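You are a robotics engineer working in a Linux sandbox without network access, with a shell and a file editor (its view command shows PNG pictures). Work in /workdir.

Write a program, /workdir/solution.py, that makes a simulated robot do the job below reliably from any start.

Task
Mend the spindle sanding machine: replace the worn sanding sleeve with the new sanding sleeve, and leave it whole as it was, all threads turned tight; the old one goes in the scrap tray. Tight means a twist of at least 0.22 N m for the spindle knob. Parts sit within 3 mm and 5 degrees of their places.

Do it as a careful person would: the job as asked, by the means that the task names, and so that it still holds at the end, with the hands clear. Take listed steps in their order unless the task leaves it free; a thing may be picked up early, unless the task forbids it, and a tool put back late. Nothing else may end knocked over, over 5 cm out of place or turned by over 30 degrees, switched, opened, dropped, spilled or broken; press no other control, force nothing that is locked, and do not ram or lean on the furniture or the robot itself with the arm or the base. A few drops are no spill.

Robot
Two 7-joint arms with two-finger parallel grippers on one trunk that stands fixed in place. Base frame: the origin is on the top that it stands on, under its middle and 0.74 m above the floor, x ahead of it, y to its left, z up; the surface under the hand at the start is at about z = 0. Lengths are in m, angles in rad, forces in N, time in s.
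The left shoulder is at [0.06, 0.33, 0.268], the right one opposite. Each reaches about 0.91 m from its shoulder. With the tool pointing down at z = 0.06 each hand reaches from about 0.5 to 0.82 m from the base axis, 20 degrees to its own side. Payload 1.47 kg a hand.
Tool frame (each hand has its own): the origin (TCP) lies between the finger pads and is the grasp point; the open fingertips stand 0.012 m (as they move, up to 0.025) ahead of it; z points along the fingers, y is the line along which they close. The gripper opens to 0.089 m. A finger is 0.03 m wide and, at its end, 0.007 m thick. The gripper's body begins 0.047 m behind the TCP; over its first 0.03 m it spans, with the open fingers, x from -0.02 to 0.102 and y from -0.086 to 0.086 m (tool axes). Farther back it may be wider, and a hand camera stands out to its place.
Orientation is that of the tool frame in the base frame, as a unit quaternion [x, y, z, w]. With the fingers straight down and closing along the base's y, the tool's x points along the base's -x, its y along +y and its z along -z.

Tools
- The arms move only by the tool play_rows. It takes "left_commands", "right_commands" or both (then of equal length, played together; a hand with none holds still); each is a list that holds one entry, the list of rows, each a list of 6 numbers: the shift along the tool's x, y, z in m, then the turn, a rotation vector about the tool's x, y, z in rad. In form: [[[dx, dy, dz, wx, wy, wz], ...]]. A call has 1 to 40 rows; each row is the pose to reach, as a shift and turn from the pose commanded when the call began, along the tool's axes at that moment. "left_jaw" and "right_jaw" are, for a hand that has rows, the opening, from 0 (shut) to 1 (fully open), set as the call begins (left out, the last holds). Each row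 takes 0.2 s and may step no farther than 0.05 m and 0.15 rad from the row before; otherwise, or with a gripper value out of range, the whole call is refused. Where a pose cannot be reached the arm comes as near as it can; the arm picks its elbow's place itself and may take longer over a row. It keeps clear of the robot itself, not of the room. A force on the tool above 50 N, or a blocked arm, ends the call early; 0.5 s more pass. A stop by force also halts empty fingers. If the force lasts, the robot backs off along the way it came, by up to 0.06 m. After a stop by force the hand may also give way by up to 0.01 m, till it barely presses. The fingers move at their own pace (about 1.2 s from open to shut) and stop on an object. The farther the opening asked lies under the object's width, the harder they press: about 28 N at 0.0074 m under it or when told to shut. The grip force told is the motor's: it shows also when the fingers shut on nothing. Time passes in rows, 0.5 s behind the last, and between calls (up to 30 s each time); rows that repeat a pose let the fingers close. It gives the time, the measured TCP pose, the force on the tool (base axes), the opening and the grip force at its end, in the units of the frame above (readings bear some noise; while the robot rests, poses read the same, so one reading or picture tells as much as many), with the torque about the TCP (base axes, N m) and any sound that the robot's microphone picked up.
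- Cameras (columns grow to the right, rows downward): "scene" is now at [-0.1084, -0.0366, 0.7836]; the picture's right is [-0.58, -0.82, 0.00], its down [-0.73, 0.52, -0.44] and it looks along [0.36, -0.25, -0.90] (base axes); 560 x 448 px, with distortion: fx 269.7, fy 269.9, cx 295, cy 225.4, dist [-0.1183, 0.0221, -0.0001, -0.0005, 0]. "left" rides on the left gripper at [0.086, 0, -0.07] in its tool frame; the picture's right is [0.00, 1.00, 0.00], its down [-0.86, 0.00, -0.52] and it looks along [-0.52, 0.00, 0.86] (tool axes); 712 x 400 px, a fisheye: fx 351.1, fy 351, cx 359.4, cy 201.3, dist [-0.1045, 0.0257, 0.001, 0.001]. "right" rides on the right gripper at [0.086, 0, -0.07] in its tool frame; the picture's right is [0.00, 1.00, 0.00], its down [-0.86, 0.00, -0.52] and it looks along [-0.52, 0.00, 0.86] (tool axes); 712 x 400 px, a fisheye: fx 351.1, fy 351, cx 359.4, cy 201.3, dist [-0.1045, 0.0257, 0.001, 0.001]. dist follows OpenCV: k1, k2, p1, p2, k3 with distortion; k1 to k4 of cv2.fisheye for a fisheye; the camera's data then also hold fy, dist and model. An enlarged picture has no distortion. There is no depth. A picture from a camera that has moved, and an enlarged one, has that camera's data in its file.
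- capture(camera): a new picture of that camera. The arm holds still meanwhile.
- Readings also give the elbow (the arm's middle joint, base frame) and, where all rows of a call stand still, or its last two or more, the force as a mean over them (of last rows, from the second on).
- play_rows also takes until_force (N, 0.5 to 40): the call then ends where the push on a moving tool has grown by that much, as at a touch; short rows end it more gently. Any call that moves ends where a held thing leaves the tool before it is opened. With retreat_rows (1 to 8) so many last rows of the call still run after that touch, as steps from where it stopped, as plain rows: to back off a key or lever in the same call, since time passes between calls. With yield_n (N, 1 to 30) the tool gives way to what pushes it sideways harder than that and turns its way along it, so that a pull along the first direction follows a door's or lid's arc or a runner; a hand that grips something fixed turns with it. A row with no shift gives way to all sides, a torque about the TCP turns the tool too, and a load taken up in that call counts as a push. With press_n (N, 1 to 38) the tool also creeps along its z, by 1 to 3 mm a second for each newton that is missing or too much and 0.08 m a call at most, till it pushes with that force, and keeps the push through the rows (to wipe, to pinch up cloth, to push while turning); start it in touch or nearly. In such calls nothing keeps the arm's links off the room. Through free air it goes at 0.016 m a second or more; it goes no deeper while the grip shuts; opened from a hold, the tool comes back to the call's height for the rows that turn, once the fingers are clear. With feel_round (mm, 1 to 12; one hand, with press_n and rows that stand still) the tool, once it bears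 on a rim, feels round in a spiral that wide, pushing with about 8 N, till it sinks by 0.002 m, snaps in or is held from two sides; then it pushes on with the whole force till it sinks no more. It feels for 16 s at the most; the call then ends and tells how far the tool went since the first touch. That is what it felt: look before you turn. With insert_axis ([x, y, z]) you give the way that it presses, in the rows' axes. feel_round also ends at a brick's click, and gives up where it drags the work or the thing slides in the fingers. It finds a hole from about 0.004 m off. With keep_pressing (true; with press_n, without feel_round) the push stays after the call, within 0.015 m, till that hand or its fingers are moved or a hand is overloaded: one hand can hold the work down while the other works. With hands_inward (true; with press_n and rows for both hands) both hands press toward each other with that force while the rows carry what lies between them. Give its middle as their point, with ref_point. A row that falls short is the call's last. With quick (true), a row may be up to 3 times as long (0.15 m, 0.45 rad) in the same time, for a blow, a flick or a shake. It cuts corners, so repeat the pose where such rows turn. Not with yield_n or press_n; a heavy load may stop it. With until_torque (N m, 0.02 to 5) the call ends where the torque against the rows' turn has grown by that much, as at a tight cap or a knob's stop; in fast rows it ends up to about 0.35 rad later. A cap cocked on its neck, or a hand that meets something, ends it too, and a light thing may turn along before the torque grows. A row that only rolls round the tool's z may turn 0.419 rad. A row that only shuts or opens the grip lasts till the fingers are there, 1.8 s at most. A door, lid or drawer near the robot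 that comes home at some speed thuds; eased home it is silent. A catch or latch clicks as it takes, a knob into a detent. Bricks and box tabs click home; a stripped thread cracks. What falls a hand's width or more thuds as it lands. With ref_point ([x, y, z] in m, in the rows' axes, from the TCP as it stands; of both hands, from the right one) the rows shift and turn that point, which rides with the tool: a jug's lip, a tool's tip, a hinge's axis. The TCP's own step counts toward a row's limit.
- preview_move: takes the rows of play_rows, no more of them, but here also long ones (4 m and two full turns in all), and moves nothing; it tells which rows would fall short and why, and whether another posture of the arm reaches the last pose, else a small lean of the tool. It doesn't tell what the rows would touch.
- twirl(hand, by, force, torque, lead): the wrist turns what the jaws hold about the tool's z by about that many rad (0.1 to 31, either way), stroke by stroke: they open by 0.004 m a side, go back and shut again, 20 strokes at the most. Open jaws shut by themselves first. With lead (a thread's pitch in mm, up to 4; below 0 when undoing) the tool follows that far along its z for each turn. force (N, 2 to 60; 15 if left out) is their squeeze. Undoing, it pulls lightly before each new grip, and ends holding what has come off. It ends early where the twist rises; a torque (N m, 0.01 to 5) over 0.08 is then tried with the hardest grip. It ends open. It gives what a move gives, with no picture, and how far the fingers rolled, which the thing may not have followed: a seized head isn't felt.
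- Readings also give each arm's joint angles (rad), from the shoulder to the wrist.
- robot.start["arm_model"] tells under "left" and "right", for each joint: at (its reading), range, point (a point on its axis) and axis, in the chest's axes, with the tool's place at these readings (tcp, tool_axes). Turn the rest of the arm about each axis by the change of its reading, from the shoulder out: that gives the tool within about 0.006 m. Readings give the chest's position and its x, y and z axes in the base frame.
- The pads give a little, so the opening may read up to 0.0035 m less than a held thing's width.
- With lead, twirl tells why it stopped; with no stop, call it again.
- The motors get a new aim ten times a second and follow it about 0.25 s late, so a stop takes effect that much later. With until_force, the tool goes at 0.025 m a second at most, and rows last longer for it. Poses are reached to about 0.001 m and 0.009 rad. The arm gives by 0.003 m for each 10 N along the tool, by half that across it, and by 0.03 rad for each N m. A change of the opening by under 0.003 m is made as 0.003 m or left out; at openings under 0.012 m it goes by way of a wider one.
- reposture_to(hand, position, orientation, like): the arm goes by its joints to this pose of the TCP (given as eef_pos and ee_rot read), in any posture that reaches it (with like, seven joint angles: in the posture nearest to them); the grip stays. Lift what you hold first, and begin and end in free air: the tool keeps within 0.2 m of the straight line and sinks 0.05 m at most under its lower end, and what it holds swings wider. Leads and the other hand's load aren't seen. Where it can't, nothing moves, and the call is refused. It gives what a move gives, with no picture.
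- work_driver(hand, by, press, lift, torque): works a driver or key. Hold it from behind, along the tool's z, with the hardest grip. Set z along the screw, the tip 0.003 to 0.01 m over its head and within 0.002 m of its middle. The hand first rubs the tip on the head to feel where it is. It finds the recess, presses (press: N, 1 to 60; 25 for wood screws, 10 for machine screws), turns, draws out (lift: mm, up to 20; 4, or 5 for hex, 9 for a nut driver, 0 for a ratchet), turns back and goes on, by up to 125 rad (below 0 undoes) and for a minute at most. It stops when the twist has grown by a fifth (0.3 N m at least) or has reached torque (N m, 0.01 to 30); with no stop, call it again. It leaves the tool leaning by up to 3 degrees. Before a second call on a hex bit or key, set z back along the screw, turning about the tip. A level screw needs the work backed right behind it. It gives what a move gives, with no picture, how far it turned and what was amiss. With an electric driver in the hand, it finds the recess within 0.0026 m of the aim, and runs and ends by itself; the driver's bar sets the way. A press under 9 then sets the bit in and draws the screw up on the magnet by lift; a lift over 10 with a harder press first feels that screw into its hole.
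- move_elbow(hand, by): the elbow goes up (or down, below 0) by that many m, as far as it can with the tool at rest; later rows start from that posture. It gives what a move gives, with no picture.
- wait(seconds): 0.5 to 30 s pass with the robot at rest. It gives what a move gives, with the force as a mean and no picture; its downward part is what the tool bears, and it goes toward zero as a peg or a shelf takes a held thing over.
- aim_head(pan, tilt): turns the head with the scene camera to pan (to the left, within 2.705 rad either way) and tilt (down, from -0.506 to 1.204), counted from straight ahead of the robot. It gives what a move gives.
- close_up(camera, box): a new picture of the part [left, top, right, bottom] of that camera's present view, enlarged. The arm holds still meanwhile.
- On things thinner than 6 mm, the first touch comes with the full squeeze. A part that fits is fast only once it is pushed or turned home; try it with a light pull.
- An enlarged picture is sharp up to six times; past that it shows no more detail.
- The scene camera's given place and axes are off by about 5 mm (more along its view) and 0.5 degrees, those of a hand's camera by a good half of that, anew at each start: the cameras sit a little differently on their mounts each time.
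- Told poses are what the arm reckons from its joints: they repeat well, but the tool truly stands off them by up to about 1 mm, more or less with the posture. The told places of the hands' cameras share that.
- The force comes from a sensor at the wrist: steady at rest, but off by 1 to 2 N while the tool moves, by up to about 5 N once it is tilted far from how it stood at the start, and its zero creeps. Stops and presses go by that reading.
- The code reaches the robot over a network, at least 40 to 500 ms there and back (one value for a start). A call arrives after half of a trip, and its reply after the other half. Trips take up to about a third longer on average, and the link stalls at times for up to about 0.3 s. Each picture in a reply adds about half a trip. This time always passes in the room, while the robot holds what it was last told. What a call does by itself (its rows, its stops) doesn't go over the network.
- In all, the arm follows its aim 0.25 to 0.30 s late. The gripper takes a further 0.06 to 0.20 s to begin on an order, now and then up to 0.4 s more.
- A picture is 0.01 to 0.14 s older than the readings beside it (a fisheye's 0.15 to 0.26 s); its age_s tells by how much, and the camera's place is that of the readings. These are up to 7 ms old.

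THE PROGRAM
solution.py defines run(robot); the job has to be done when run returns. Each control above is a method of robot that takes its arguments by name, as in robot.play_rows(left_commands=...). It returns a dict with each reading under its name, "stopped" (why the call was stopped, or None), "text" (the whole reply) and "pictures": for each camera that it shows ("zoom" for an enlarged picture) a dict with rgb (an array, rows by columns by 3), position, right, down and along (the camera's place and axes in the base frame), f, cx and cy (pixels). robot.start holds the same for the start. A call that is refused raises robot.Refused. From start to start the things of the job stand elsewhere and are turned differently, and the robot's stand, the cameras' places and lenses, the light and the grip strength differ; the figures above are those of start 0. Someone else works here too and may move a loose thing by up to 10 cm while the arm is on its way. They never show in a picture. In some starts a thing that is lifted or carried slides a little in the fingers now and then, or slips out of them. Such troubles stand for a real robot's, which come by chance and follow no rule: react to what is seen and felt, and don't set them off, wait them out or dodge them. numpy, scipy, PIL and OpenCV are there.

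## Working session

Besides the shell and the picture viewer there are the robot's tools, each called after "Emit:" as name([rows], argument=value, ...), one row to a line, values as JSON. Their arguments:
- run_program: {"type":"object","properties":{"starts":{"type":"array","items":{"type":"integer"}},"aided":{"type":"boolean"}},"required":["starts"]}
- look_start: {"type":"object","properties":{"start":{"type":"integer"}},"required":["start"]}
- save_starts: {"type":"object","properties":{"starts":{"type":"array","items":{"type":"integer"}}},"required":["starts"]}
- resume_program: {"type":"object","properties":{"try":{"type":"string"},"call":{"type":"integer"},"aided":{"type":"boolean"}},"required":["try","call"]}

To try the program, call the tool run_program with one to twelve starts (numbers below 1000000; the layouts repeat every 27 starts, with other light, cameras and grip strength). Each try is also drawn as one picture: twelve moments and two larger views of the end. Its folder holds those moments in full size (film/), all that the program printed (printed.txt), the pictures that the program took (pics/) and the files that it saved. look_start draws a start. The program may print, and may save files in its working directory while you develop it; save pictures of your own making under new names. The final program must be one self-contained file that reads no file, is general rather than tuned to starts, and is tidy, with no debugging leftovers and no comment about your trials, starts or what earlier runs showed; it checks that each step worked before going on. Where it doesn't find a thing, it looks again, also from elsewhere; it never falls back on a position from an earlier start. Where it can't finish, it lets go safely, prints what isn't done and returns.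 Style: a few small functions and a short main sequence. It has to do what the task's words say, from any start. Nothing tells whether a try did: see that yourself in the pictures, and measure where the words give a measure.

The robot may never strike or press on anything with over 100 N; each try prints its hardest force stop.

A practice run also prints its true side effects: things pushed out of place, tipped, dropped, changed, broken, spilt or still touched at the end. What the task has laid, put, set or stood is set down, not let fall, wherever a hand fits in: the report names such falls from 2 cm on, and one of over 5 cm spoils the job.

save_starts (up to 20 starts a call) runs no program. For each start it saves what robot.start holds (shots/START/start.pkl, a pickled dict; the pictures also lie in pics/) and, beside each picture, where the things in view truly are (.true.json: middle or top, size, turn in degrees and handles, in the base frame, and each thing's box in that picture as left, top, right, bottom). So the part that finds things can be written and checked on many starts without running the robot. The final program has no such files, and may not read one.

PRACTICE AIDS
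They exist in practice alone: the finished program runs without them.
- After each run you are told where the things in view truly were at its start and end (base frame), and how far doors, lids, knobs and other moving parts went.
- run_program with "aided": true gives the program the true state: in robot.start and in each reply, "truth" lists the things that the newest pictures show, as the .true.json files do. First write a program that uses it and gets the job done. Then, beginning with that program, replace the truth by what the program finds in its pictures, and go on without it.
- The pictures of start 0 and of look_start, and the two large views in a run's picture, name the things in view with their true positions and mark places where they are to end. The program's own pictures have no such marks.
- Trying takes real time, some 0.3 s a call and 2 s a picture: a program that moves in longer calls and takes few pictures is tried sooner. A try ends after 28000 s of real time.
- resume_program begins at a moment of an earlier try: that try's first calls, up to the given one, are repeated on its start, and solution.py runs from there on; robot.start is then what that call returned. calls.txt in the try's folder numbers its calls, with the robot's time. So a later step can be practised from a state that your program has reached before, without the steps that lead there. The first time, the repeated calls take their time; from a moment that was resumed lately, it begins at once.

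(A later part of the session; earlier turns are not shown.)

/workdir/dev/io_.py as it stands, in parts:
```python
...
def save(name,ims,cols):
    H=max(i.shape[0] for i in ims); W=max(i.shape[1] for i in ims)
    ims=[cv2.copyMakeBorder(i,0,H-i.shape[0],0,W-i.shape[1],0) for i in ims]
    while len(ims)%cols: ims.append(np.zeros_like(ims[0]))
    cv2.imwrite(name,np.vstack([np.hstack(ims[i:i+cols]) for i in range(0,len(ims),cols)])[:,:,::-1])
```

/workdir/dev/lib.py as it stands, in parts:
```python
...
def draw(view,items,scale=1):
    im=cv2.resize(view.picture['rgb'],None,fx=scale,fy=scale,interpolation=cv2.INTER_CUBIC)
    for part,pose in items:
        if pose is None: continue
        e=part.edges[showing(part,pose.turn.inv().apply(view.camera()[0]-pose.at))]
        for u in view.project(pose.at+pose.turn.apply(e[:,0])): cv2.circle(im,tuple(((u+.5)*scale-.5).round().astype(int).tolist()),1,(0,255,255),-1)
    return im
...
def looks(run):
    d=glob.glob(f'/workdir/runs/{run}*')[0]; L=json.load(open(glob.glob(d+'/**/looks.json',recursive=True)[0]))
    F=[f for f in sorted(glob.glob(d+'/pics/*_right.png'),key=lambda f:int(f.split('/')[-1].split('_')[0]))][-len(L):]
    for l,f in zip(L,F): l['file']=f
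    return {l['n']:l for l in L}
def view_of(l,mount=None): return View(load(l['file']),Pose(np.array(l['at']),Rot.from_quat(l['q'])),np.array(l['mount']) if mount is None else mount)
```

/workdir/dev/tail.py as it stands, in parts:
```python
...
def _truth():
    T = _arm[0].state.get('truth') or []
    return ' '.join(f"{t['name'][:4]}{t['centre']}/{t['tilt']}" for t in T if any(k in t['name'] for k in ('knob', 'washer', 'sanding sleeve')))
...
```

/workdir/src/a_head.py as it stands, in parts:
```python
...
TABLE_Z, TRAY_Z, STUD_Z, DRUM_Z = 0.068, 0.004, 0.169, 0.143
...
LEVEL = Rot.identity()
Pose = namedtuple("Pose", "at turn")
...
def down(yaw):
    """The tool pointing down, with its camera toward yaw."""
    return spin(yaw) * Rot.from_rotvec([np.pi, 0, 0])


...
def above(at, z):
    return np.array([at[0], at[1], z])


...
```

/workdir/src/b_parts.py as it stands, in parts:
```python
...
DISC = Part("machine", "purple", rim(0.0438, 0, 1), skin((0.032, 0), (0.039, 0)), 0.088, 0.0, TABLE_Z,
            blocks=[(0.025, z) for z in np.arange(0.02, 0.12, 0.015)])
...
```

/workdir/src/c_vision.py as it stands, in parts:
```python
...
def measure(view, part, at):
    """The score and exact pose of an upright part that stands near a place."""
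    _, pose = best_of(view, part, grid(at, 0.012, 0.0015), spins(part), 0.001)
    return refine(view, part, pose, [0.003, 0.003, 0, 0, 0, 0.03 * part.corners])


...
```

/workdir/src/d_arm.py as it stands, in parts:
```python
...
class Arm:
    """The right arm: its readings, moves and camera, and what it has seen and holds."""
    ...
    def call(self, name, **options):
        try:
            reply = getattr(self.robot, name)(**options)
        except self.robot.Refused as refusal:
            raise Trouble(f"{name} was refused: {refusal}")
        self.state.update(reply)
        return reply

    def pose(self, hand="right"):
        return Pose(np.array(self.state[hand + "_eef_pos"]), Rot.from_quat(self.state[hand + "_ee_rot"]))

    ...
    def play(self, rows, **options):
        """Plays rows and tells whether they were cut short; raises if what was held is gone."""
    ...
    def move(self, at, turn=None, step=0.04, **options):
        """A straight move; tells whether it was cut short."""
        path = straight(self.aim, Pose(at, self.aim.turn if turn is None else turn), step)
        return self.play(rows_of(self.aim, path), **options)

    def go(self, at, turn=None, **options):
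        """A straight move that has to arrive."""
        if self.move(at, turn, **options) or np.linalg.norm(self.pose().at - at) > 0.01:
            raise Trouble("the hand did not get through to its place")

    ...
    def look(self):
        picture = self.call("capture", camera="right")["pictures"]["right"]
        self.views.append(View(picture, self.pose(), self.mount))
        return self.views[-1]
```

```bash
cd /workdir; cat src/d_arm.py src/e_find.py
```

```text
# ---------------------------------------------------------------- the arm

def between(start, goal, share):
    swing = (goal.turn * start.turn.inv()).as_rotvec()
    return Pose(start.at + share * (goal.at - start.at), Rot.from_rotvec(share * swing) * start.turn)


def straight(start, goal, step=0.04):
    """The poses of a straight move, with a rest at its end."""
    count = max(np.linalg.norm(goal.at - start.at) / step, (goal.turn * start.turn.inv()).magnitude() / 0.13)
    return [between(start, goal, share) for share in np.linspace(0, 1, int(min(count, 38)) + 2)[1:]] + [goal]


def rows_of(start, path):
    back = start.turn.inv()
    return [np.r_[back.apply(pose.at - start.at), (back * pose.turn).as_rotvec()].tolist() for pose in path]


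class Arm:
    """The right arm: its readings, moves and camera, and what it has seen and holds."""

    def __init__(self, robot):
        self.robot, self.state = robot, dict(robot.start)
        self.aim, self.mount = self.pose(), np.zeros(5)
        self.views, self.known, self.held = [], {}, None

    def call(self, name, **options):
        try:
            reply = getattr(self.robot, name)(**options)
        except self.robot.Refused as refusal:
            raise Trouble(f"{name} was refused: {refusal}")
        self.state.update(reply)
        return reply

    def pose(self, hand="right"):
        return Pose(np.array(self.state[hand + "_eef_pos"]), Rot.from_quat(self.state[hand + "_ee_rot"]))

    @property
    def width(self):
        return self.state["right_gripper_width"]

    def play(self, rows, **options):
        """Plays rows and tells whether they were cut short; raises if what was held is gone."""
        reply = self.call("play_rows", right_commands=[rows], **options)
        at, turn = self.aim
        self.aim = Pose(at + turn.apply(rows[-1][:3]), turn * Rot.from_rotvec(rows[-1][3:]))
        miss = np.linalg.norm(self.pose().at - self.aim.at)
        if reply["stopped"] or "press_n" in options or miss > 0.005:
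            self.aim = self.pose()
        elif miss < 0.0015:
            self.aim = between(self.aim, self.pose(), 0.2)
        if self.held and self.width < self.held.width - 0.008:
            part, self.held = self.held, None
            self.known[part.name] = self.aim.at
            raise Trouble(f"the {part.name} slipped out of the fingers")
        return bool(reply["stopped"])

    def move(self, at, turn=None, step=0.04, **options):
        """A straight move; tells whether it was cut short."""
        path = straight(self.aim, Pose(at, self.aim.turn if turn is None else turn), step)
        return self.play(rows_of(self.aim, path), **options)

    def go(self, at, turn=None, **options):
        """A straight move that has to arrive."""
        if self.move(at, turn, **options) or np.linalg.norm(self.pose().at - at) > 0.01:
            raise Trouble("the hand did not get through to its place")

    def rise(self):
        """Straight up to the height at which the hand clears the things on the bench."""
        at, clear = self.aim.at, CARRY_Z if self.held else TRAVEL_Z
        if at[2] < clear - 0.005:
            self.go(above(at, clear))
        return clear

    def travel(self, at):
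        """Up, and round the shoulder to above a place, with the camera facing outward."""
        goal = np.array([bearing(at), gap(at, SHOULDER), max(self.rise(), at[2]), 0.0])
        for _ in range(3):
            here, turn = self.aim
            start = np.array([bearing(here), gap(here, SHOULDER), here[2], wrap(heading(turn) - bearing(here))])
            change = goal - start
            count = int(max(np.linalg.norm(change[:3] * [max(start[1], goal[1]), 1, 1]) / 0.04,
                            abs(change[0] + change[3]) / 0.13)) + 1
            path = [Pose(np.r_[SHOULDER + radius * np.array([np.cos(angle), np.sin(angle)]), z], down(angle + roll))
                    for angle, radius, z, roll in np.linspace(start, goal, count + 1)[1:23]]
            if self.play(rows_of(self.aim, path + path[-1:])):
                raise Trouble("the hand was stopped on its way")
            if count <= len(path):
                return

    def roll(self, angle, step=0.4, **options):
        """Turns the hand about its own axis, anticlockwise from above; tells whether that was cut short."""
        count = int(abs(angle) / step) + 1
        return self.play([[0, 0, 0, 0, 0, -angle * (row + 1) / count] for row in range(count)], **options)

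    def reaches(self, poses):
        return "fall short" not in self.call("preview_move", right_commands=[rows_of(self.aim, poses)])["text"]

    def release(self, opening=1.0):
        self.held = None
        self.play([[0] * 6], right_jaw=opening)

    def grip(self, part):
        self.play([[0] * 6], right_jaw=0.0)
        if not -0.005 < self.width - part.width < 0.006:
            self.release()
            raise Trouble(f"the fingers missed the {part.name}")
        self.held = part

    def look(self):
        picture = self.call("capture", camera="right")["pictures"]["right"]
        self.views.append(View(picture, self.pose(), self.mount))
        return self.views[-1]


# ---------------------------------------------------------------- finding things

LOOKOUTS = [np.r_[SHOULDER + radius * np.array([np.cos(angle), np.sin(angle)]), 0.38]
            for angle, radius in ((0.25, 0.28), (1.0, 0.4), (-0.7, 0.28), (0.3, 0.42), (1.3, 0.3))]


def find(arm, part):
    """The pose of a thing, seen from right above it; looks where it was last, then from elsewhere."""
    for lookout in [arm.known[part.name]] * (part.name in arm.known) + LOOKOUTS:
        for _ in range(3):
            arm.travel(lookout)
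            score, pose = search(arm.look(), part)
            if score < SEEN:
                break
            if gap(pose.at, lookout) < 0.025:
                score, pose = measure(arm.views[-1], part, pose.at)
                arm.known[part.name] = pose.at
                return pose
            lookout = pose.at
    raise Trouble(f"the {part.name} is nowhere to be seen")


def expect(part, score, pose):
    if score < SEEN:
        raise Trouble(f"the {part.name} is not where it should be")
    return pose


def green(views, places):
    """Which places on the bench showed bare in any of the views."""
    return np.any([view.has("green", places) for view in views], 0)


def roomy_turn(arm, at, yaws):
    """Of the yaws, the tool's turn that reaches a place with the barest bench under the hand's body."""
    body = grid([0.045, 0.0, 0.0], 0.095, 0.019)

    def cost(yaw):
        return 0.1 * abs(yaw - bearing(at)) - np.mean(green(arm.views, above(at, 0.0) + spin(yaw).apply(body)))

    for yaw in sorted(yaws, key=cost):
        if arm.reaches([Pose(above(at, z), down(yaw)) for z in (arm.pose().at[2], at[2] + 0.06, at[2])]):
            return down(yaw)
    raise Trouble("the hand cannot get at that place")


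def free_spot(arm):
    """Goes above a bare spot of the bench near by, with room for the hand."""
    spots = BENCH[np.abs(gap(BENCH, SHOULDER) - 0.38) < 0.14][::7]
    near, far = (np.vstack([CIRCLE[::3] * radius for radius in radii]) for radii in ((0.01, 0.03, 0.05, 0.065), (0.08, 0.1)))
    merit = 2 * np.mean(green(arm.views, spots[:, None] + far), 1) - gap(spots, arm.aim.at)
    for name, at in arm.known.items():
        merit -= (name != arm.held.name) * (gap(spots, at) < 0.1)
    views = arm.views
    for _ in range(5):
        spot = spots[np.argmax(merit + 8 * np.mean(green(views, spots[:, None] + near), 1))]
        arm.travel(spot)
        views = [arm.look()]
        if np.mean(green(views, spot + near)) > 0.95:
            return spot
    raise Trouble("no bare spot is left on the bench")


def calibrate(arm):
    """Finds the camera's mounting error from views of the spindle with the hand turned three ways."""
    foot = find(arm, DISC).at
    views = arm.views[-1:]
    for roll in (-np.pi / 2, 0.0, np.pi / 2):
        arm.move(above(foot, 0.205), down(bearing(foot) + roll))
        views.append(arm.look())
    turn = expect(KNOB, *measure(views[0], KNOB, above(foot, KNOB.seat))).turn

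    def scene(numbers):
        arm.mount[:] = numbers[:5]
        return [(view, part, Pose(above(foot[:2] + numbers[5:7], part.seat), spin(numbers[7]) * turn))
                for view in views for part in (DISC, KNOB)]

    found = [snap(view, part, Pose(measure(view, part, pose.at)[1].at, turn), 0.002)
             for view, part, pose in scene(np.zeros(8))]
    fitted = scene(adjust(scene, [0.003, 0.003, 0.005, 0.005, 0.005, 0.01, 0.01, 0.1], found))
    if np.median([scores(view, part, pose.at[None], pose.turn, 0.0006) for view, part, pose in fitted]) < SEEN:
        arm.mount[:] = 0.0
        raise Trouble("the views of the spindle do not agree")


def inspect(arm, part):
    """Looks at a part on the spindle from close by; gives its pose."""
    foot = find(arm, DISC).at
    arm.go(above(foot, 0.22))
    view = arm.look()
    return expect(part, *on_spindle(view, part, expect(DISC, *measure(view, DISC, foot)).at))
```

```bash
cd /workdir; cat src/f_handle.py src/g_knob.py src/h_main.py; cat dev/tail.py dev/build.sh dev/p.sh dev/lib.py; ls dev runs
```

```text
# ---------------------------------------------------------------- handling parts

def opening(part):
    return (part.width + 0.022) / 0.089


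def flats(pose, near):
    """The tool's yaw, nearest to a given one, at which the pads lie on two of the knob's lobes each."""
    return near + wrap(heading(pose.turn) - near, LOBE)


def close_on(arm, part, at, turn):
    """Comes down over an upright part and grips it."""
    arm.go(above(at, arm.pose().at[2]), turn, right_jaw=opening(part))
    arm.go(at + part.grip * UP, turn, step=0.005, until_force=8)
    arm.grip(part)


def take_off(arm, part):
    """Lifts a loose part off the spindle."""
    pose = inspect(arm, part)
    close_on(arm, part, pose.at, down(flats(pose, bearing(pose.at)) if part is KNOB else bearing(pose.at)))
    draw_off(arm, part)


def draw_off(arm, part):
    arm.go(above(arm.pose().at, STUD_Z + 0.008 + part.height / 2 + part.grip), step=0.005, until_force=20)


def pick_up(arm, part):
    """Finds a part on the bench and grips it."""
    pose = find(arm, part)
    yaws = bearing(pose.at) + LOBE * np.arange(-1.5, 2, 0.5)
    turn = roomy_turn(arm, pose.at + part.grip * UP, np.unique(flats(pose, yaws).round(3)) if part is KNOB else yaws)
    arm.go(above(pose.at, arm.pose().at[2]), turn)
    arm.go(pose.at + (part.grip + 0.065) * UP, turn, right_jaw=opening(part))
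    pose = expect(part, *measure(arm.look(), part, pose.at))
    close_on(arm, part, pose.at, down(flats(pose, heading(turn))) if part is KNOB else turn)


def hold(arm, view):
    """A function that gives the tool's pose for the held part to stand upright with its middle at a place."""
    tool = arm.pose()
    pose = expect(arm.held, *in_hand(view, arm.held, arm.width))
    tip = np.cross(pose.turn.apply(UP), UP)
    level = Rot.from_rotvec(tip * (np.linalg.norm(tip) > 0.03))
    return lambda at: Pose(at + level.apply(tool.at - pose.at), level * tool.turn)


def set_down(arm, at):
    """Stands the held part on a level place, lets go and makes sure that it stands there."""
    part = arm.held
    at = at + part.height / 2 * UP
    turn = roomy_turn(arm, at + part.grip * UP, bearing(at) + LOBE * np.arange(-1.5, 2, 0.5))
    arm.go(above(at, arm.pose().at[2]), turn)
    arm.go(at + (part.grip + 0.08) * UP, turn)
    tool_for = hold(arm, arm.look())
    arm.go(*tool_for(at + 0.012 * UP), step=0.005, until_force=8)
    if not arm.move(*tool_for(at - 0.012 * UP), step=0.002, until_force=3):
        raise Trouble(f"the {part.name} touched nothing")
    arm.release(opening(part))
    arm.known[part.name] = at
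    arm.go(arm.pose().at + 0.07 * UP, step=0.02)
    arm.known[part.name] = expect(part, *measure(arm.look(), part, at)).at


def park(arm, part):
    set_down(arm, free_spot(arm))


def scrap(arm, part):
    set_down(arm, above(find(arm, TRAY).at, TRAY_Z))


def lower_onto_spindle(arm, entry_z, home_z, push, roll=0.0):
    """Slides the held part down the spindle; entry_z and home_z are heights of its middle."""
    part, foot = arm.held, find(arm, DISC).at
    arm.go(above(foot, STUD_Z + 0.02 + part.height / 2 + part.grip), down(bearing(foot) + roll))
    view = arm.look()
    foot, tool_for = expect(DISC, *measure(view, DISC, foot)).at, hold(arm, view)
    home = tool_for(above(foot, home_z))
    arm.go(*tool_for(above(foot, entry_z + 0.004)), step=0.005, until_force=8)
    beyond = tool_for(above(foot, home_z - 0.006))
    arm.move(*beyond, step=0.002, until_force=push)
    if arm.pose().at[2] > home.at[2] + 0.003:
        arm.play([[0] * 6], press_n=8, feel_round=4)
        arm.move(above(arm.aim.at, beyond.at[2]), step=0.002, until_force=push)
    if abs(arm.pose().at[2] - home.at[2]) > 0.003:
        raise Trouble(f"the {part.name} did not go home")


def fit(arm, part):
    """Puts the held sleeve or washer on the spindle and makes sure that it sits."""
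    top, push = (DRUM_Z, 10) if part is NEW else (STUD_Z, 5)
    lower_onto_spindle(arm, top + part.height / 2, part.seat, push)
    arm.release(opening(part))
    if abs(inspect(arm, part).at[2] - part.seat) > 0.002:
        raise Trouble(f"the {part.name} does not sit right")


# ---------------------------------------------------------------- the knob

def regrip(arm, at, roll):
    """Takes a new hold of the knob, with the hand turned about roll from facing outward."""
    arm.release(0.56)
    tool = arm.pose()
    yaw = flats(tool, bearing(at) + roll)
    arm.roll(yaw - bearing(at) - wrap(heading(tool.turn) - bearing(at)))
    arm.go(at, down(yaw))
    arm.grip(KNOB)


def threaded(arm):
    """Whether the held knob resists a light pull."""
    start = arm.pose().at[2]
    arm.play([[0, 0, -0.0035, 0, 0, 0]] * 2)
    risen = arm.pose().at[2] - start
    arm.play([[0, 0, 0.0035, 0, 0, 0]])
    return risen < 0.0022


def unscrew(arm, part):
    """Undoes the knob by half turns and lifts it off."""
    pose = inspect(arm, KNOB)
    close_on(arm, KNOB, pose.at, down(flats(pose, bearing(pose.at) - np.pi / 2)))
    at = pose.at + KNOB.grip * UP
    for _ in range(20):
        arm.roll(np.pi)
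        at = at + PITCH / 2 * UP
        if at[2] > KNOB.seat + KNOB.grip + 0.006 and not threaded(arm):
            return draw_off(arm, KNOB)
        regrip(arm, at, -np.pi / 2)
    raise Trouble("the knob does not come off")


def twist(arm):
    return np.mean([arm.call("wait", seconds=0.5)["right_torque"][2] for _ in range(6)])


def tighten(arm, at):
    """Turns the knob on by small steps; tells whether it became tight."""
    regrip(arm, at, 0.5)
    arm.roll(-0.2, step=0.07)
    for _ in range(10):
        if twist(arm) > TIGHT:
            return True
        arm.roll(-0.07)
    return False


def screw_on(arm, part):
    """Sets the held knob on the stud and turns it down tight."""
    lower_onto_spindle(arm, STUD_Z + KNOB.height / 2, KNOB.seat + 0.009, 4, np.pi / 2)
    at, caught = arm.pose().at, False
    for _ in range(24):
        start = heading(arm.pose().turn)
        if caught:
            stopped = arm.roll(-np.pi, step=0.3, until_torque=0.15)
        else:
            stopped = arm.roll(-np.pi, step=0.15, until_torque=0.15, press_n=4)
            caught = threaded(arm)
        turned = np.pi / 2 + wrap(start - heading(arm.pose().turn) - np.pi / 2)
        at = above(at, max(at[2] - caught * PITCH * turned / (2 * np.pi), KNOB.seat + KNOB.grip))
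        if stopped and tighten(arm, at):
            arm.release(opening(KNOB))
            if abs(inspect(arm, KNOB).at[2] - KNOB.seat) > 0.002:
                raise Trouble("the knob is tight but not down on the washer")
            return
        regrip(arm, at, np.pi / 2)
    raise Trouble("the knob does not become tight")


# ---------------------------------------------------------------- the job

def make_ready(arm):
    """Clears the left arm away, finds the things of the job and calibrates the camera."""
    left = arm.pose("left")
    arm.call("play_rows", left_commands=[rows_of(left, straight(left, Pose(np.array([0.24, 0.25, 0.64]), down(np.pi))))])
    arm.move(above(arm.pose().at, 0.4), right_jaw=1.0)
    arm.call("reposture_to", hand="right", position=LOOKOUTS[0].tolist(),
             orientation=down(bearing(LOOKOUTS[0])).as_quat().tolist(), like=[0.25, -0.6, 0, 2.1, 0, 1.6, 0])
    arm.aim = arm.pose()
    view = arm.look()
    for part in (NEW, TRAY, DISC):
        score, pose = search(view, part)
        arm.known[part.name] = (pose if score > SEEN else find(arm, part)).at
    calibrate(arm)


def shift(arm, part, take, put):
    """Takes a part and puts it where it belongs."""
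    take(arm, part)
    put(arm, part)


def run(robot):
    arm = Arm(robot)
    steps = [("taking the knob off", KNOB, unscrew, park),
             ("taking the washer off", WASHER, take_off, park),
             ("putting the worn sleeve in the tray", WORN, take_off, scrap),
             ("fitting the new sleeve", NEW, pick_up, fit),
             ("fitting the washer", WASHER, pick_up, fit),
             ("tightening the knob", KNOB, pick_up, screw_on)]
    try:
        make_ready(arm)
        while steps:
            shift(arm, *steps[0][1:])
            steps.pop(0)
        arm.rise()
        print("The new sleeve is fitted, the knob is tight and the worn sleeve is in the tray.")
    except Trouble as trouble:
        print(f"Stopped: {trouble}. Not done: {', '.join(step[0] for step in steps)}.")
        arm.look()


# ======== dev logging
import time as _time
np.set_printoptions(precision=4, suppress=True, linewidth=200)
_arm = [None]
def _truth():
    T = _arm[0].state.get('truth') or []
    return ' '.join(f"{t['name'][:4]}{t['centre']}/{t['tilt']}" for t in T if any(k in t['name'] for k in ('knob', 'washer', 'sanding sleeve')))
_call = Arm.call
_n = [0]
def _logged(self, name, **o):
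    _arm[0] = self
    r = _call(self, name, **o); _n[0] += 1
    if 'right_eef_pos' in r:
        known = ('t:', 'left_', 'right_', 'chest', 'head', 'left joints allow', 'right joints allow')
        extra = [l[:150] for l in r['text'].split('\n') if not l.startswith(known) and l != r['stopped']]
        p = self.pose(); opts = {k: (round(v, 2) if isinstance(v, float) else v) for k, v in o.items() if 'commands' not in k and k not in ('like', 'orientation', 'position')}
        rows = len(o.get('right_commands', [[]])[0])
        print(f"  #{_n[0]} {name[:4]}{rows} {opts or ''} t={r.get('t')} p={p.at} yaw={heading(p.turn):.3f} z={p.turn.apply(UP)[:2].round(3)} F={r.get('right_force')} T={r['right_torque'][2]} w={self.width} g={r.get('right_finger_force')} {'STOP ' + r['stopped'][:130] if r['stopped'] else ''} {extra or ''}")
    elif name == 'preview_move':
        print(f"  #{_n[0]} preview {r['text'][:160]}")
    else:
        print(f"  #{_n[0]} {name} {_truth() if name == 'capture' else ''}")
    return r
Arm.call = _logged
def _wrap(name):
    f = globals()[name]
    def g(view, part, *a, **k):
        t = _time.process_time(); r = f(view, part, *a, **k); s, p = r[:2]
        extra = ''
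        if name == 'in_hand':
            tool = view.tool; extra = f" rel={tool.turn.inv().apply(p.at - tool.at) * 1e3 - [0, 0, part.grip * 1e3]} tip={np.degrees(tool.turn.inv().apply(p.turn.apply(UP))[:2])}"
        print(f" * {name} {part.name} {s:.2f}", '' if p is None else f"{p.at} rv={np.degrees(p.turn.as_rotvec()).round(1)}", extra, f"({_time.process_time() - t:.1f}s)")
        return r
    globals()[name] = g
for _f in ('search', 'measure', 'on_spindle', 'in_hand'): _wrap(_f)
def _step(name):
    f = globals()[name]
    def g(*a, **k):
        print(f"== {name} {' '.join(x.name for x in a if isinstance(x, Part))} t={_arm[0].state.get('t') if _arm[0] else 0}")
        r = f(*a, **k)
        if name in ('twist', 'threaded'): print('   ->', r)
        if name == 'calibrate': print('   mount', _arm[0].mount * 1e3)
        return r
    globals()[name] = g
for _f in ('calibrate', 'unscrew', 'park', 'take_off', 'scrap', 'pick_up', 'fit', 'screw_on', 'tighten', 'twist', 'threaded'): _step(_f)

import json as _json
_looks = []
_look = Arm.look
def _look2(self):
    v = _look(self)
    _looks.append(dict(n=_n[0], at=v.tool.at.tolist(), q=v.tool.turn.as_quat().tolist(), mount=self.mount.tolist(), width=self.width, held=self.held and self.held.name, truth=self.state.get('truth')))
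    _json.dump(_looks, open('looks.json', 'w'))
    return v
Arm.look = _look2
#!/bin/bash
cd /workdir
if [ "$1" = final ]; then cat src/*.py > solution.py; else cat src/*.py dev/tail.py $@ > solution.py; fi
python3 -c "import ast;ast.parse(open('solution.py').read())" && wc -l solution.py
#!/bin/bash
# p.sh run from to : compact print
sed -n "${2:-1},${3:-9999}p" /workdir/runs/$1*/printed.txt | sed -E "s/ +/ /g; s/0\.([0-9])/.\1/g; s/\{'right_jaw': ([0-9.]+)\}/J\1/; s/\{'until_force': ([0-9.]+)\}/UF\1/; s/stopped in row ([0-9]+) \(right hand\): /r\1 /; s/the force on the tool changed.*/force/; s/ g=[0-9.]+//" | cut -c1-${W:-200}
import sys,time,glob; sys.path.insert(0,'/workdir/dev')
from io_ import load,save,truth
exec(''.join(open(f).read() for f in sorted(glob.glob('/workdir/src/*.py'))))
np.set_printoptions(precision=4,suppress=True,linewidth=200)
def draw(view,items,scale=1):
    im=cv2.resize(view.picture['rgb'],None,fx=scale,fy=scale,interpolation=cv2.INTER_CUBIC)
    for part,pose in items:
        if pose is None: continue
        e=part.edges[showing(part,pose.turn.inv().apply(view.camera()[0]-pose.at))]
        for u in view.project(pose.at+pose.turn.apply(e[:,0])): cv2.circle(im,tuple(((u+.5)*scale-.5).round().astype(int).tolist()),1,(0,255,255),-1)
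    return im
import json
PARTS={p.name:p for p in (DISC,TRAY,NEW,WORN,WASHER,KNOB)}
def looks(run):
    d=glob.glob(f'/workdir/runs/{run}*')[0]; L=json.load(open(glob.glob(d+'/**/looks.json',recursive=True)[0]))
    F=[f for f in sorted(glob.glob(d+'/pics/*_right.png'),key=lambda f:int(f.split('/')[-1].split('_')[0]))][-len(L):]
    for l,f in zip(L,F): l['file']=f
    return {l['n']:l for l in L}
def view_of(l,mount=None): return View(load(l['file']),Pose(np.array(l['at']),Rot.from_quat(l['q'])),np.array(l['mount']) if mount is None else mount)
dev:
base.py
build.sh
col.py
e1.py
e2.py
e3.py
e4.py
e5.py
e6.py
e7.py
e8.py
e9.py
fit0.py
io_.py
lib.py
m.py
p.sh
s0.png
s1.png
s2.png
sheet.py
summ.py
t1.py
t2.py
t3.py
t4.py
t5.py
t6.py
t6b.py
t7.py
t8.py
t9.py
tail.py
v.png
x1.py
x2.py

runs:
003_start1
004_start1
005_start1
006_start1
007_start1
008_start1
009_start1
010_start1
011_start1
012_start1
013_start1
014_start1
015_start11
015_start12
015_start18
015_start19
015_start20
015_start3
016_start1
017_start1
018_start1
019_start1
020_start1
021_start1
022_start1
```

View /workdir/start0/pics/000_scene.png

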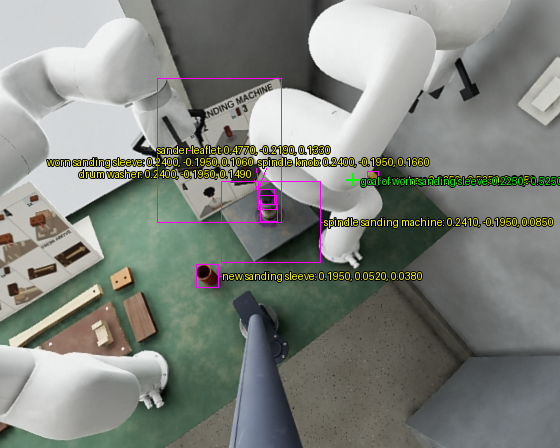

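```bash
cd /workdir; cat dev/t8.py dev/t9.py dev/x2.py; ls runs/018_start1 runs/018_start1/pics | head -70; W=210 dev/p.sh 018 | tail -60
```

```text
exec(open('dev/lib.py').read())
L=looks('018')
def ell(r,a,b): return r+a*CIRCLE[:,0]**2+b*CIRCLE[:,1]**2
def sleeve(d):
    E=[rim(ell(.0218,d[0],d[1]),.0375,1),rim(ell(.0194+d[4],d[0],d[1]),.0375,1,hole=True),rim(ell(.0218,d[2],d[3]),-.0375,-1)]
    for z in np.linspace(-.034,.005,12):
        s=(z+.0375)/.075; f=flank(1,z); f[:,0,:2]*=ell(.0218,d[2]+s*(d[0]-d[2]),d[3]+s*(d[1]-d[3]))[::2,None]; E.append(f)
    return NEW._replace(edges=np.vstack(E))
for n,l in L.items():
    if l['held']:
        v=view_of(l); T=[t for t in l['truth'] if l['held'][:3] in t['name']][0]; part=PARTS[l['held']]
        s,p=in_hand(v,part,l['width']); inv=v.tool.turn.inv()
        print(n,l['held'],f'{s:.2f}',(inv.apply(p.at-v.tool.at)-part.grip*UP)*1e3,np.degrees(inv.apply(p.turn.apply(UP))[0]).round(1),'true',(inv.apply(T['centre']-v.tool.at)-part.grip*UP)*1e3)
        if l['held']=='new sleeve':
            tool=v.tool
            def sc(x): return Pose(tool.at+tool.turn.apply([x[0],x[1],.0375]),tool.turn*Rot.from_euler('xy',[np.pi,0]))
            x=np.array([0,0,.0005,-.001,.0005,-.0005,0.0001])
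            for reach in (.0015,.001,.0006,.0004):
                P=sleeve(x[2:]); pose=sc(x); m=showing(P,pose.turn.inv().apply(v.camera()[0]-pose.at)); _,px,nn=snap(v,P,pose,reach)
                def f_(x):
                    p=sc(x); return np.r_[np.sum((v.project(p.at+p.turn.apply(sleeve(x[2:]).edges[m,0]))-px)*nn,1)/(reach/3),x*30]
                x=least_squares(f_,x,x_scale=.001,loss='cauchy').x
            print('     shape',x*1e3)
exec(open('dev/lib.py').read())
L=looks('018'); ims=[]
for n in (95,99,164):
    l=L[n]; v=view_of(l); part=PARTS[l['held']]; tool=v.tool
    p=Pose(tool.at+tool.turn.apply((part.grip-0.0002)*UP),tool.turn*Rot.from_euler('x',np.pi))
    v.picture['rgb']=(255*(v.picture['rgb']/255)**0.6).astype(np.uint8)
    ims.append(draw(v,[(part,p)],4)[(850 if part is KNOB else 560):1500,1200:1680])
save('dev/v.png',ims,3)


def run(robot):
    arm = Arm(robot); arm.call('wait', seconds=0.5); arm.aim = arm.pose()
    for w in (0.043, 0.042, 0.041, 0.039, 0.0):
        arm.play([[0]*6], right_jaw=w / 0.089); arm.call('wait', seconds=1.5); arm.release(0.62)
    arm.play([[0]*6], right_jaw=0.042 / 0.089)
    arm.go(above(arm.aim.at, 0.26)); arm.go(np.array([0.2381, -0.1963, 0.26]), down(0.647)); arm.go(above(arm.aim.at, 0.222), step=0.01); print(_truth()[:28])
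    for z in (0.205, 0.175, 0.15, 0.137):
        arm.move(above(arm.aim.at, z), step=0.002, until_force=12); print(_truth()[:28])
    arm.look()
runs/018_start1:
calls.txt
film
film.png
looks.json
pics
printed.txt
solution.py

runs/018_start1/pics:
000_left.json
000_left.png
000_right.json
000_right.png
000_scene.json
000_scene.png
005_right.json
005_right.png
007_right.json
007_right.png
010_right.json
010_right.png
012_right.json
012_right.png
015_right.json
015_right.png
019_right.json
019_right.png
022_right.json
022_right.png
121_right.json
121_right.png
126_right.json
126_right.png
132_right.json
132_right.png
135_right.json
135_right.png
137_right.json
137_right.png
146_right.json
146_right.png
148_right.json
148_right.png
152_right.json
152_right.png
158_right.json
158_right.png
161_right.json
161_right.png
163_right.json
163_right.png
172_right.json
172_right.png
176_right.json
176_right.png
182_right.json
182_right.png
186_right.json
186_right.png
191_right.json
191_right.png
197_right.json
197_right.png
200_right.json
200_right.png
205_right.json
205_right.png
 #129 play12 t=26.1 p=[ .2408 -.1944 .2997] yaw=.645 z=[0. 0.] F=[.4, .0, .1] T=.02 w=.0696 
 #130 capture new [.198, .099, .038]/0 drum[.4, -.471, .005]/0 spin[.283, .031, .013]/0 worn[.24, -.195, .106]/0
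 * search machine .67 [ .24 -.195 .068] rv=[0. 0. 0.] (.1s)
 * measure machine .65 [ .2398 -.1945 .068 ] rv=[0. 0. 0.] (.0s)
 #131 play3 t=262.4 p=[ .2403 -.1942 .22 ] yaw=.643 z=[-.001 .002] F=[.2, -.2, .1] T=.01 w=.0696 
 #132 capture new [.198, .099, .038]/0 drum[.4, -.471, .005]/0 spin[.283, .031, .013]/0 worn[.24, -.195, .106]/0
 * measure machine .67 [ .24 -.1947 .068 ] rv=[0. 0. 0.] (.0s)
 * on_spindle worn sleeve .54 [ .2398 -.1947 .1056] rv=[0. 0. 0.] (.0s)
 #133 play2 J.74 t=264.5 p=[ .2404 -.1942 .22 ] yaw=.643 z=[-.001 .002] F=[.2, -.1, .1] T=.01 w=.0655 
 #134 play17 UF8 t=269.0 p=[ .2404 -.1949 .1434] yaw=.643 z=[-.001 .002] F=[.3, .0, .1] T=.01 w=.0655 
 #135 play1 J.0 t=271.4 p=[ .2402 -.1948 .1437] yaw=.643 z=[-.002 .006] F=[.9, -.7, .3] T=.01 w=.042 
 #136 play23 UF20 t=277.0 p=[ .2403 -.1943 .2518] yaw=.641 z=[ .001 -.002] F=[.2, -.2, -.2] T=.01 w=.042 
== scrap worn sleeve t=277.0
 #137 play2 t=278.4 p=[ .2402 -.1941 .2599] yaw=.641 z=[ .001 -.002] F=[.3, .0, -.2] T=.01 w=.042 
 #138 play13 t=282.0 p=[ .2244 -.5238 .2602] yaw=-.871 z=[ 0. -.004] F=[.3, -.1, -.2] T=.01 w=.042 
 #139 capture new [.198, .099, .038]/0 drum[.4, -.471, .005]/0 spin[.283, .031, .013]/0 worn[.225, -.524, .222]/0
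 * search tray .70 [ .225 -.53 .015] rv=[0. 0. 0.] (.2s)
 * measure tray .68 [ .2247 -.5248 .015 ] rv=[0. 0. 1.7] (.1s)
 #140 preview every row is in reach
 #141 play2 t=284.9 p=[ .2251 -.5245 .2604] yaw=-.869 z=[ 0. -.004] F=[.5, .0, -.2] T=.01 w=.042 
 #142 play4 t=286.7 p=[ .2244 -.5242 .1591] yaw=-.869 z=[ 0. -.004] F=[.2, -.3, -.1] T=.01 w=.042 
 #143 capture new [.198, .099, .038]/0 drum[.4, -.471, .005]/0 spin[.283, .031, .013]/0 worn[.224, -.524, .121]/0
 * in_hand worn sleeve .76 [ .2235 -.5232 .1196] rv=[ -.4 -.5 -49.8] rel=[-1.494 -.1094 2.0171] tip=[-.4148 -0. ] (.2s)
 #144 play15 UF8 t=291.6 p=[ .2252 -.5253 .0936] yaw=-.869 z=[-.001 -.002] F=[.2, -.4, -.1] T=.01 w=.042 
 #145 play14 UF3 t=294.4 p=[ .2251 -.525 .0797] yaw=-.869 z=[ .001 -.003] F=[.1, -.4, .4] T=.01 w=.042 STOP r9 force
 #146 play1 J.74 t=296.2 p=[ .2252 -.525 .0797] yaw=-.869 z=[ .001 -.003] F=[.2, -.3, .0] T=.01 w=.066 
 #147 play5 t=298.2 p=[ .2256 -.5253 .1497] yaw=-.869 z=[ .001 -.003] F=[.3, -.3, -.1] T=.01 w=.066 
 #148 capture new [.198, .099, .038]/0 drum[.4, -.471, .005]/0 spin[.283, .031, .013]/0 worn[.225, -.525, .042]/0
 * measure worn sleeve .55 [ .2248 -.5247 .0415] rv=[0. 0. 0.] (.0s)
== pick_up new sleeve t=298.2
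 #149 play5 t=301.0 p=[ .226 -.5255 .2998] yaw=-.869 z=[ .001 -.003] F=[.2, -.3, -.1] T=.01 w=.066 
 #150 play23 t=306.6 p=[.2861 .0279 .2992] yaw=1.009 z=[.002 .001] F=[.3, -.5, .0] T=.01 w=.066 
 #151 play4 t=308.4 p=[.195 .0947 .2993] yaw=1.260 z=[-.002 -.001] F=[.4, -.4, .1] T=.01 w=.066 
 #152 capture new [.198, .099, .038]/0 drum[.4, -.471, .005]/0 spin[.283, .031, .013]/0 worn[.225, -.525, .042]/0
 * search new sleeve .67 [.195 .1 .0375] rv=[0. 0. 0.] (.1s)
 * measure new sleeve .79 [.1974 .0987 .0375] rv=[0. 0. 0.] (.0s)
 #153 preview every row is in reach
 #154 play2 t=311.1 p=[.1983 .0986 .2993] yaw=1.260 z=[0. 0.] F=[.4, -.4, -.1] T=.01 w=.066 
 #155 play5 J.74 t=313.1 p=[.1972 .0988 .1398] yaw=1.260 z=[-.002 -.001] F=[.1, -.1, .2] T=.01 w=.066 
 #156 capture new [.198, .099, .038]/0 drum[.4, -.471, .005]/0 spin[.283, .031, .013]/0 worn[.225, -.525, .042]/0
 * measure new sleeve .78 [.1976 .0991 .0375] rv=[0. 0. 0.] (.0s)
 #157 play2 J.74 t=315.3 p=[.1974 .0987 .1399] yaw=1.257 z=[0. 0.] F=[.2, -.3, .1] T=.02 w=.066 
 #158 play14 UF8 t=319.1 p=[.1975 .0989 .0747] yaw=1.260 z=[0. 0.] F=[.4, -.3, .3] T=.0 w=.066 
 #159 play1 J.0 t=321.6 p=[.1977 .0993 .0753] yaw=1.263 z=[ .003 -0. ] F=[.3, -.4, .5] T=.01 w=.0408 
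== fit new sleeve t=321.6
 #160 play6 t=323.8 p=[.1978 .0993 .2599] yaw=1.263 z=[0. 0.] F=[.4, -.3, .0] T=.01 w=.0408 
 #161 play10 t=326.9 p=[ .2405 -.1948 .2599] yaw=.647 z=[-.002 -.001] F=[.5, -.3, -.1] T=.01 w=.0408 
 #162 capture new [.24, -.194, .223]/0 drum[.4, -.471, .005]/0 spin[.283, .031, .013]/0 worn[.225, -.525, .042]/0
 * search machine .66 [ .24 -.195 .068] rv=[0. 0. 0.] (.1s)
 * measure machine .66 [ .2388 -.1956 .068 ] rv=[0. 0. 0.] (.0s)
 #163 play2 t=329.2 p=[ .2393 -.1955 .2641] yaw=.647 z=[-.002 -.001] F=[.4, -.1, -.4] T=.01 w=.0408 
 #164 capture new [.239, -.196, .227]/0 drum[.4, -.471, .005]/0 spin[.283, .031, .013]/0 worn[.225, -.525, .042]/0
 * measure machine .64 [ .2384 -.1954 .068 ] rv=[0. 0. 0.] (.0s)
 * in_hand new sleeve .73 [ .2401 -.1945 .2289] rv=[-.1 .5 37.1] rel=[ 1.2834 -.2575 -2.3073] tip=[ .4222 -0. ] (.2s)
 #165 play10 UF8 t=333.1 p=[ .238 -.1963 .2196] yaw=.649 z=[-.002 -.001] F=[.4, -.2, .1] T=.01 w=.0408 
 #166 play40 UF10 t=337.3 p=[ .2384 -.196 .191 ] yaw=.647 z=[.004 .001] F=[3.1, 2.9, -5.6] T=-.01 w=.0404 STOP r16 force
 #167 play1 {'press_n': 8, 'feel_round': 4} t=344.6 p=[ .2377 -.1961 .1849] yaw=.647 z=[.009 .003] F=[-1.3, 1.9, .3] T=.01 w=.0404 STOP r1 it sank and bears again, or is held from two sides; the commanded pose 
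 #168 play27 UF10 t=346.4 p=[ .2377 -.196 .184 ] yaw=.647 z=[.009 .003] F=[-1.2, 2.6, -1.2] T=.02 w=.0404 STOP r4 force
Stopped: the new sleeve did not go home. Not done: fitting the new sleeve, fitting the washer, tightening the knob.
 #169 capture new [.238, -.196, .147]/0 drum[.4, -.471, .005]/0 spin[.283, .031, .013]/0 worn[.225, -.525, .042]/0
```

```bash
cd /workdir; cat > dev/t10.py <<'E'
exec(open('dev/lib.py').read())
L=looks('018'); ims=[]
for n,l in L.items():
    T=[t for t in l['truth'] if 'machine' in t['name']]
    if n>100: print(n,l['held'],[(t['centre'],t.get('turn')) for t in T])
print(T)
for n in (132,164):
    l=L[n]; v=view_of(l)
    s,p=measure(v,DISC,np.array([.24,-.195,.068])); print(s,p.at)
    v.picture['rgb']=(255*(v.picture['rgb']/255)**0.7).astype(np.uint8)
    ims.append(draw(v,[(DISC,Pose(np.array([.24,-.1947,.068]),LEVEL))],3)[200:1000,780:1380])
save('dev/v.png',ims,2)
E
python3 dev/t10.py; cat dev/io_.py
```

```text
104 None [([0.241, -0.195, 0.085], None)]
107 None [([0.241, -0.195, 0.085], None)]
109 None [([0.241, -0.195, 0.085], None)]
116 washer [([0.241, -0.195, 0.085], None)]
118 washer [([0.241, -0.195, 0.085], None)]
122 washer [([0.241, -0.195, 0.085], None)]
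127 None [([0.241, -0.195, 0.085], None)]
130 None [([0.241, -0.195, 0.085], None)]
132 None [([0.241, -0.195, 0.085], None)]
139 worn sleeve [([0.24, -0.196, 0.085], None)]
143 worn sleeve [([0.24, -0.196, 0.085], None)]
148 None [([0.24, -0.196, 0.085], None)]
152 None [([0.24, -0.196, 0.085], None)]
156 None [([0.24, -0.196, 0.085], None)]
162 new sleeve [([0.24, -0.196, 0.085], None)]
164 new sleeve [([0.24, -0.196, 0.085], None)]
169 new sleeve [([0.239, -0.196, 0.085], None)]
[{'name': 'spindle sanding machine', 'centre': [0.239, -0.196, 0.085], 'size': [0.23, 0.203, 0.169], 'yaw': -90.0, 'tilt': 0, 'foot_top_z': [0.0, 0.169]}]
0.6678918198097584 [ 0.24   -0.1947  0.068 ]
0.643431078555972 [ 0.2384 -0.1954  0.068 ]
import json, cv2, numpy as np, pickle
def load(path):
    p=json.load(open(path[:-4]+'.json'))
    for k in('position','right','down','along','dist'):
        if k in p: p[k]=np.array(p[k],float)
    p['rgb']=cv2.imread(path)[:,:,::-1].copy(); return p
def start(s): return pickle.load(open(f'/workdir/shots/{s}/start.pkl','rb'))
def truth(s):
    T={}
    for c in ['scene','left','right']:
        for t in json.load(open(f'/workdir/shots/{s}/pics/000_{c}.true.json'))['things']: T[t['name']]=t
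    return T
def project(pic,P):
    d=np.asarray(P,float)-pic['position']; x,y,z=d@pic['right'],d@pic['down'],d@pic['along']
    k=pic.get('dist')
    if pic.get('model')=='fisheye':
        r=np.hypot(x,y)+1e-12; th=np.arctan2(r,z); t=th*(1+k[0]*th**2+k[1]*th**4+k[2]*th**6+k[3]*th**8); u,v=x/r*t,y/r*t
    else:
        u,v=x/z,y/z
        if k is not None:
            r2=u*u+v*v; f=1+k[0]*r2+k[1]*r2*r2; u,v=u*f,v*f
    return np.stack([pic['cx']+pic['f']*u,pic['cy']+pic.get('fy',pic['f'])*v],-1)
def ortho(pic,c,half,res):
    g=np.arange(-half,half+res/2,res); X,Y=np.meshgrid(g,g)
    P=np.stack([c[0]+X,c[1]-Y,np.full_like(X,c[2])],-1); uv=project(pic,P).astype(np.float32)
    return cv2.remap(pic['rgb'],uv[...,0],uv[...,1],cv2.INTER_LINEAR)
def save(name,ims,cols):
    H=max(i.shape[0] for i in ims); W=max(i.shape[1] for i in ims)
    ims=[cv2.copyMakeBorder(i,0,H-i.shape[0],0,W-i.shape[1],0) for i in ims]
    while len(ims)%cols: ims.append(np.zeros_like(ims[0]))
    cv2.imwrite(name,np.vstack([np.hstack(ims[i:i+cols]) for i in range(0,len(ims),cols)])[:,:,::-1])
```

View /workdir/dev/v.png

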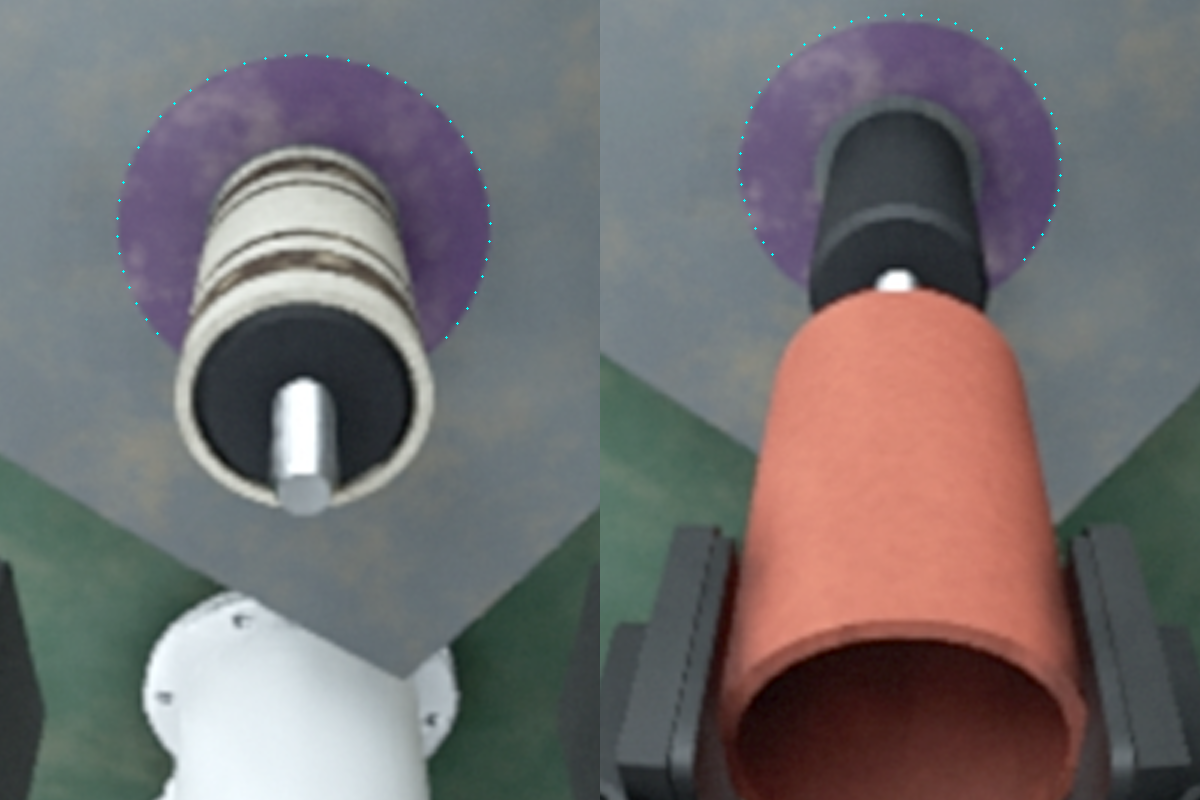

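```bash
cd /workdir; cat > dev/x2.py <<'E'


def run(robot):
    arm = Arm(robot); arm.call('wait', seconds=0.5); arm.aim = arm.pose()
    arm.play([[0]*6], right_jaw=0.038 / 0.089); arm.call('wait', seconds=1.0)
    arm.go(above(arm.aim.at, 0.26)); arm.go(np.array([0.2384, -0.1954, 0.26]), down(0.647)); arm.look()
    for dx, dy in ((0, 0), (-0.0012, -0.0009), (0.0009, -0.0012), (0.0016, 0.0012)):
        print('-- offset', dx, dy)
        v = arm.look(); foot = measure(v, DISC, np.array([0.2384, -0.1954, TABLE_Z]))[1].at
        at = foot + [dx, dy, 0]
        arm.go(above(at, 0.222), down(0.647), step=0.01)
        for z in (0.19, 0.165, 0.139):
            arm.move(above(at, z), step=0.002, until_force=15); print(_truth()[:28])
        arm.move(above(arm.aim.at, 0.26), step=0.005, until_force=20); print(_truth()[:28])
    arm.look()
E
dev/build.sh dev/x2.py
```

```text
782 solution.py
```

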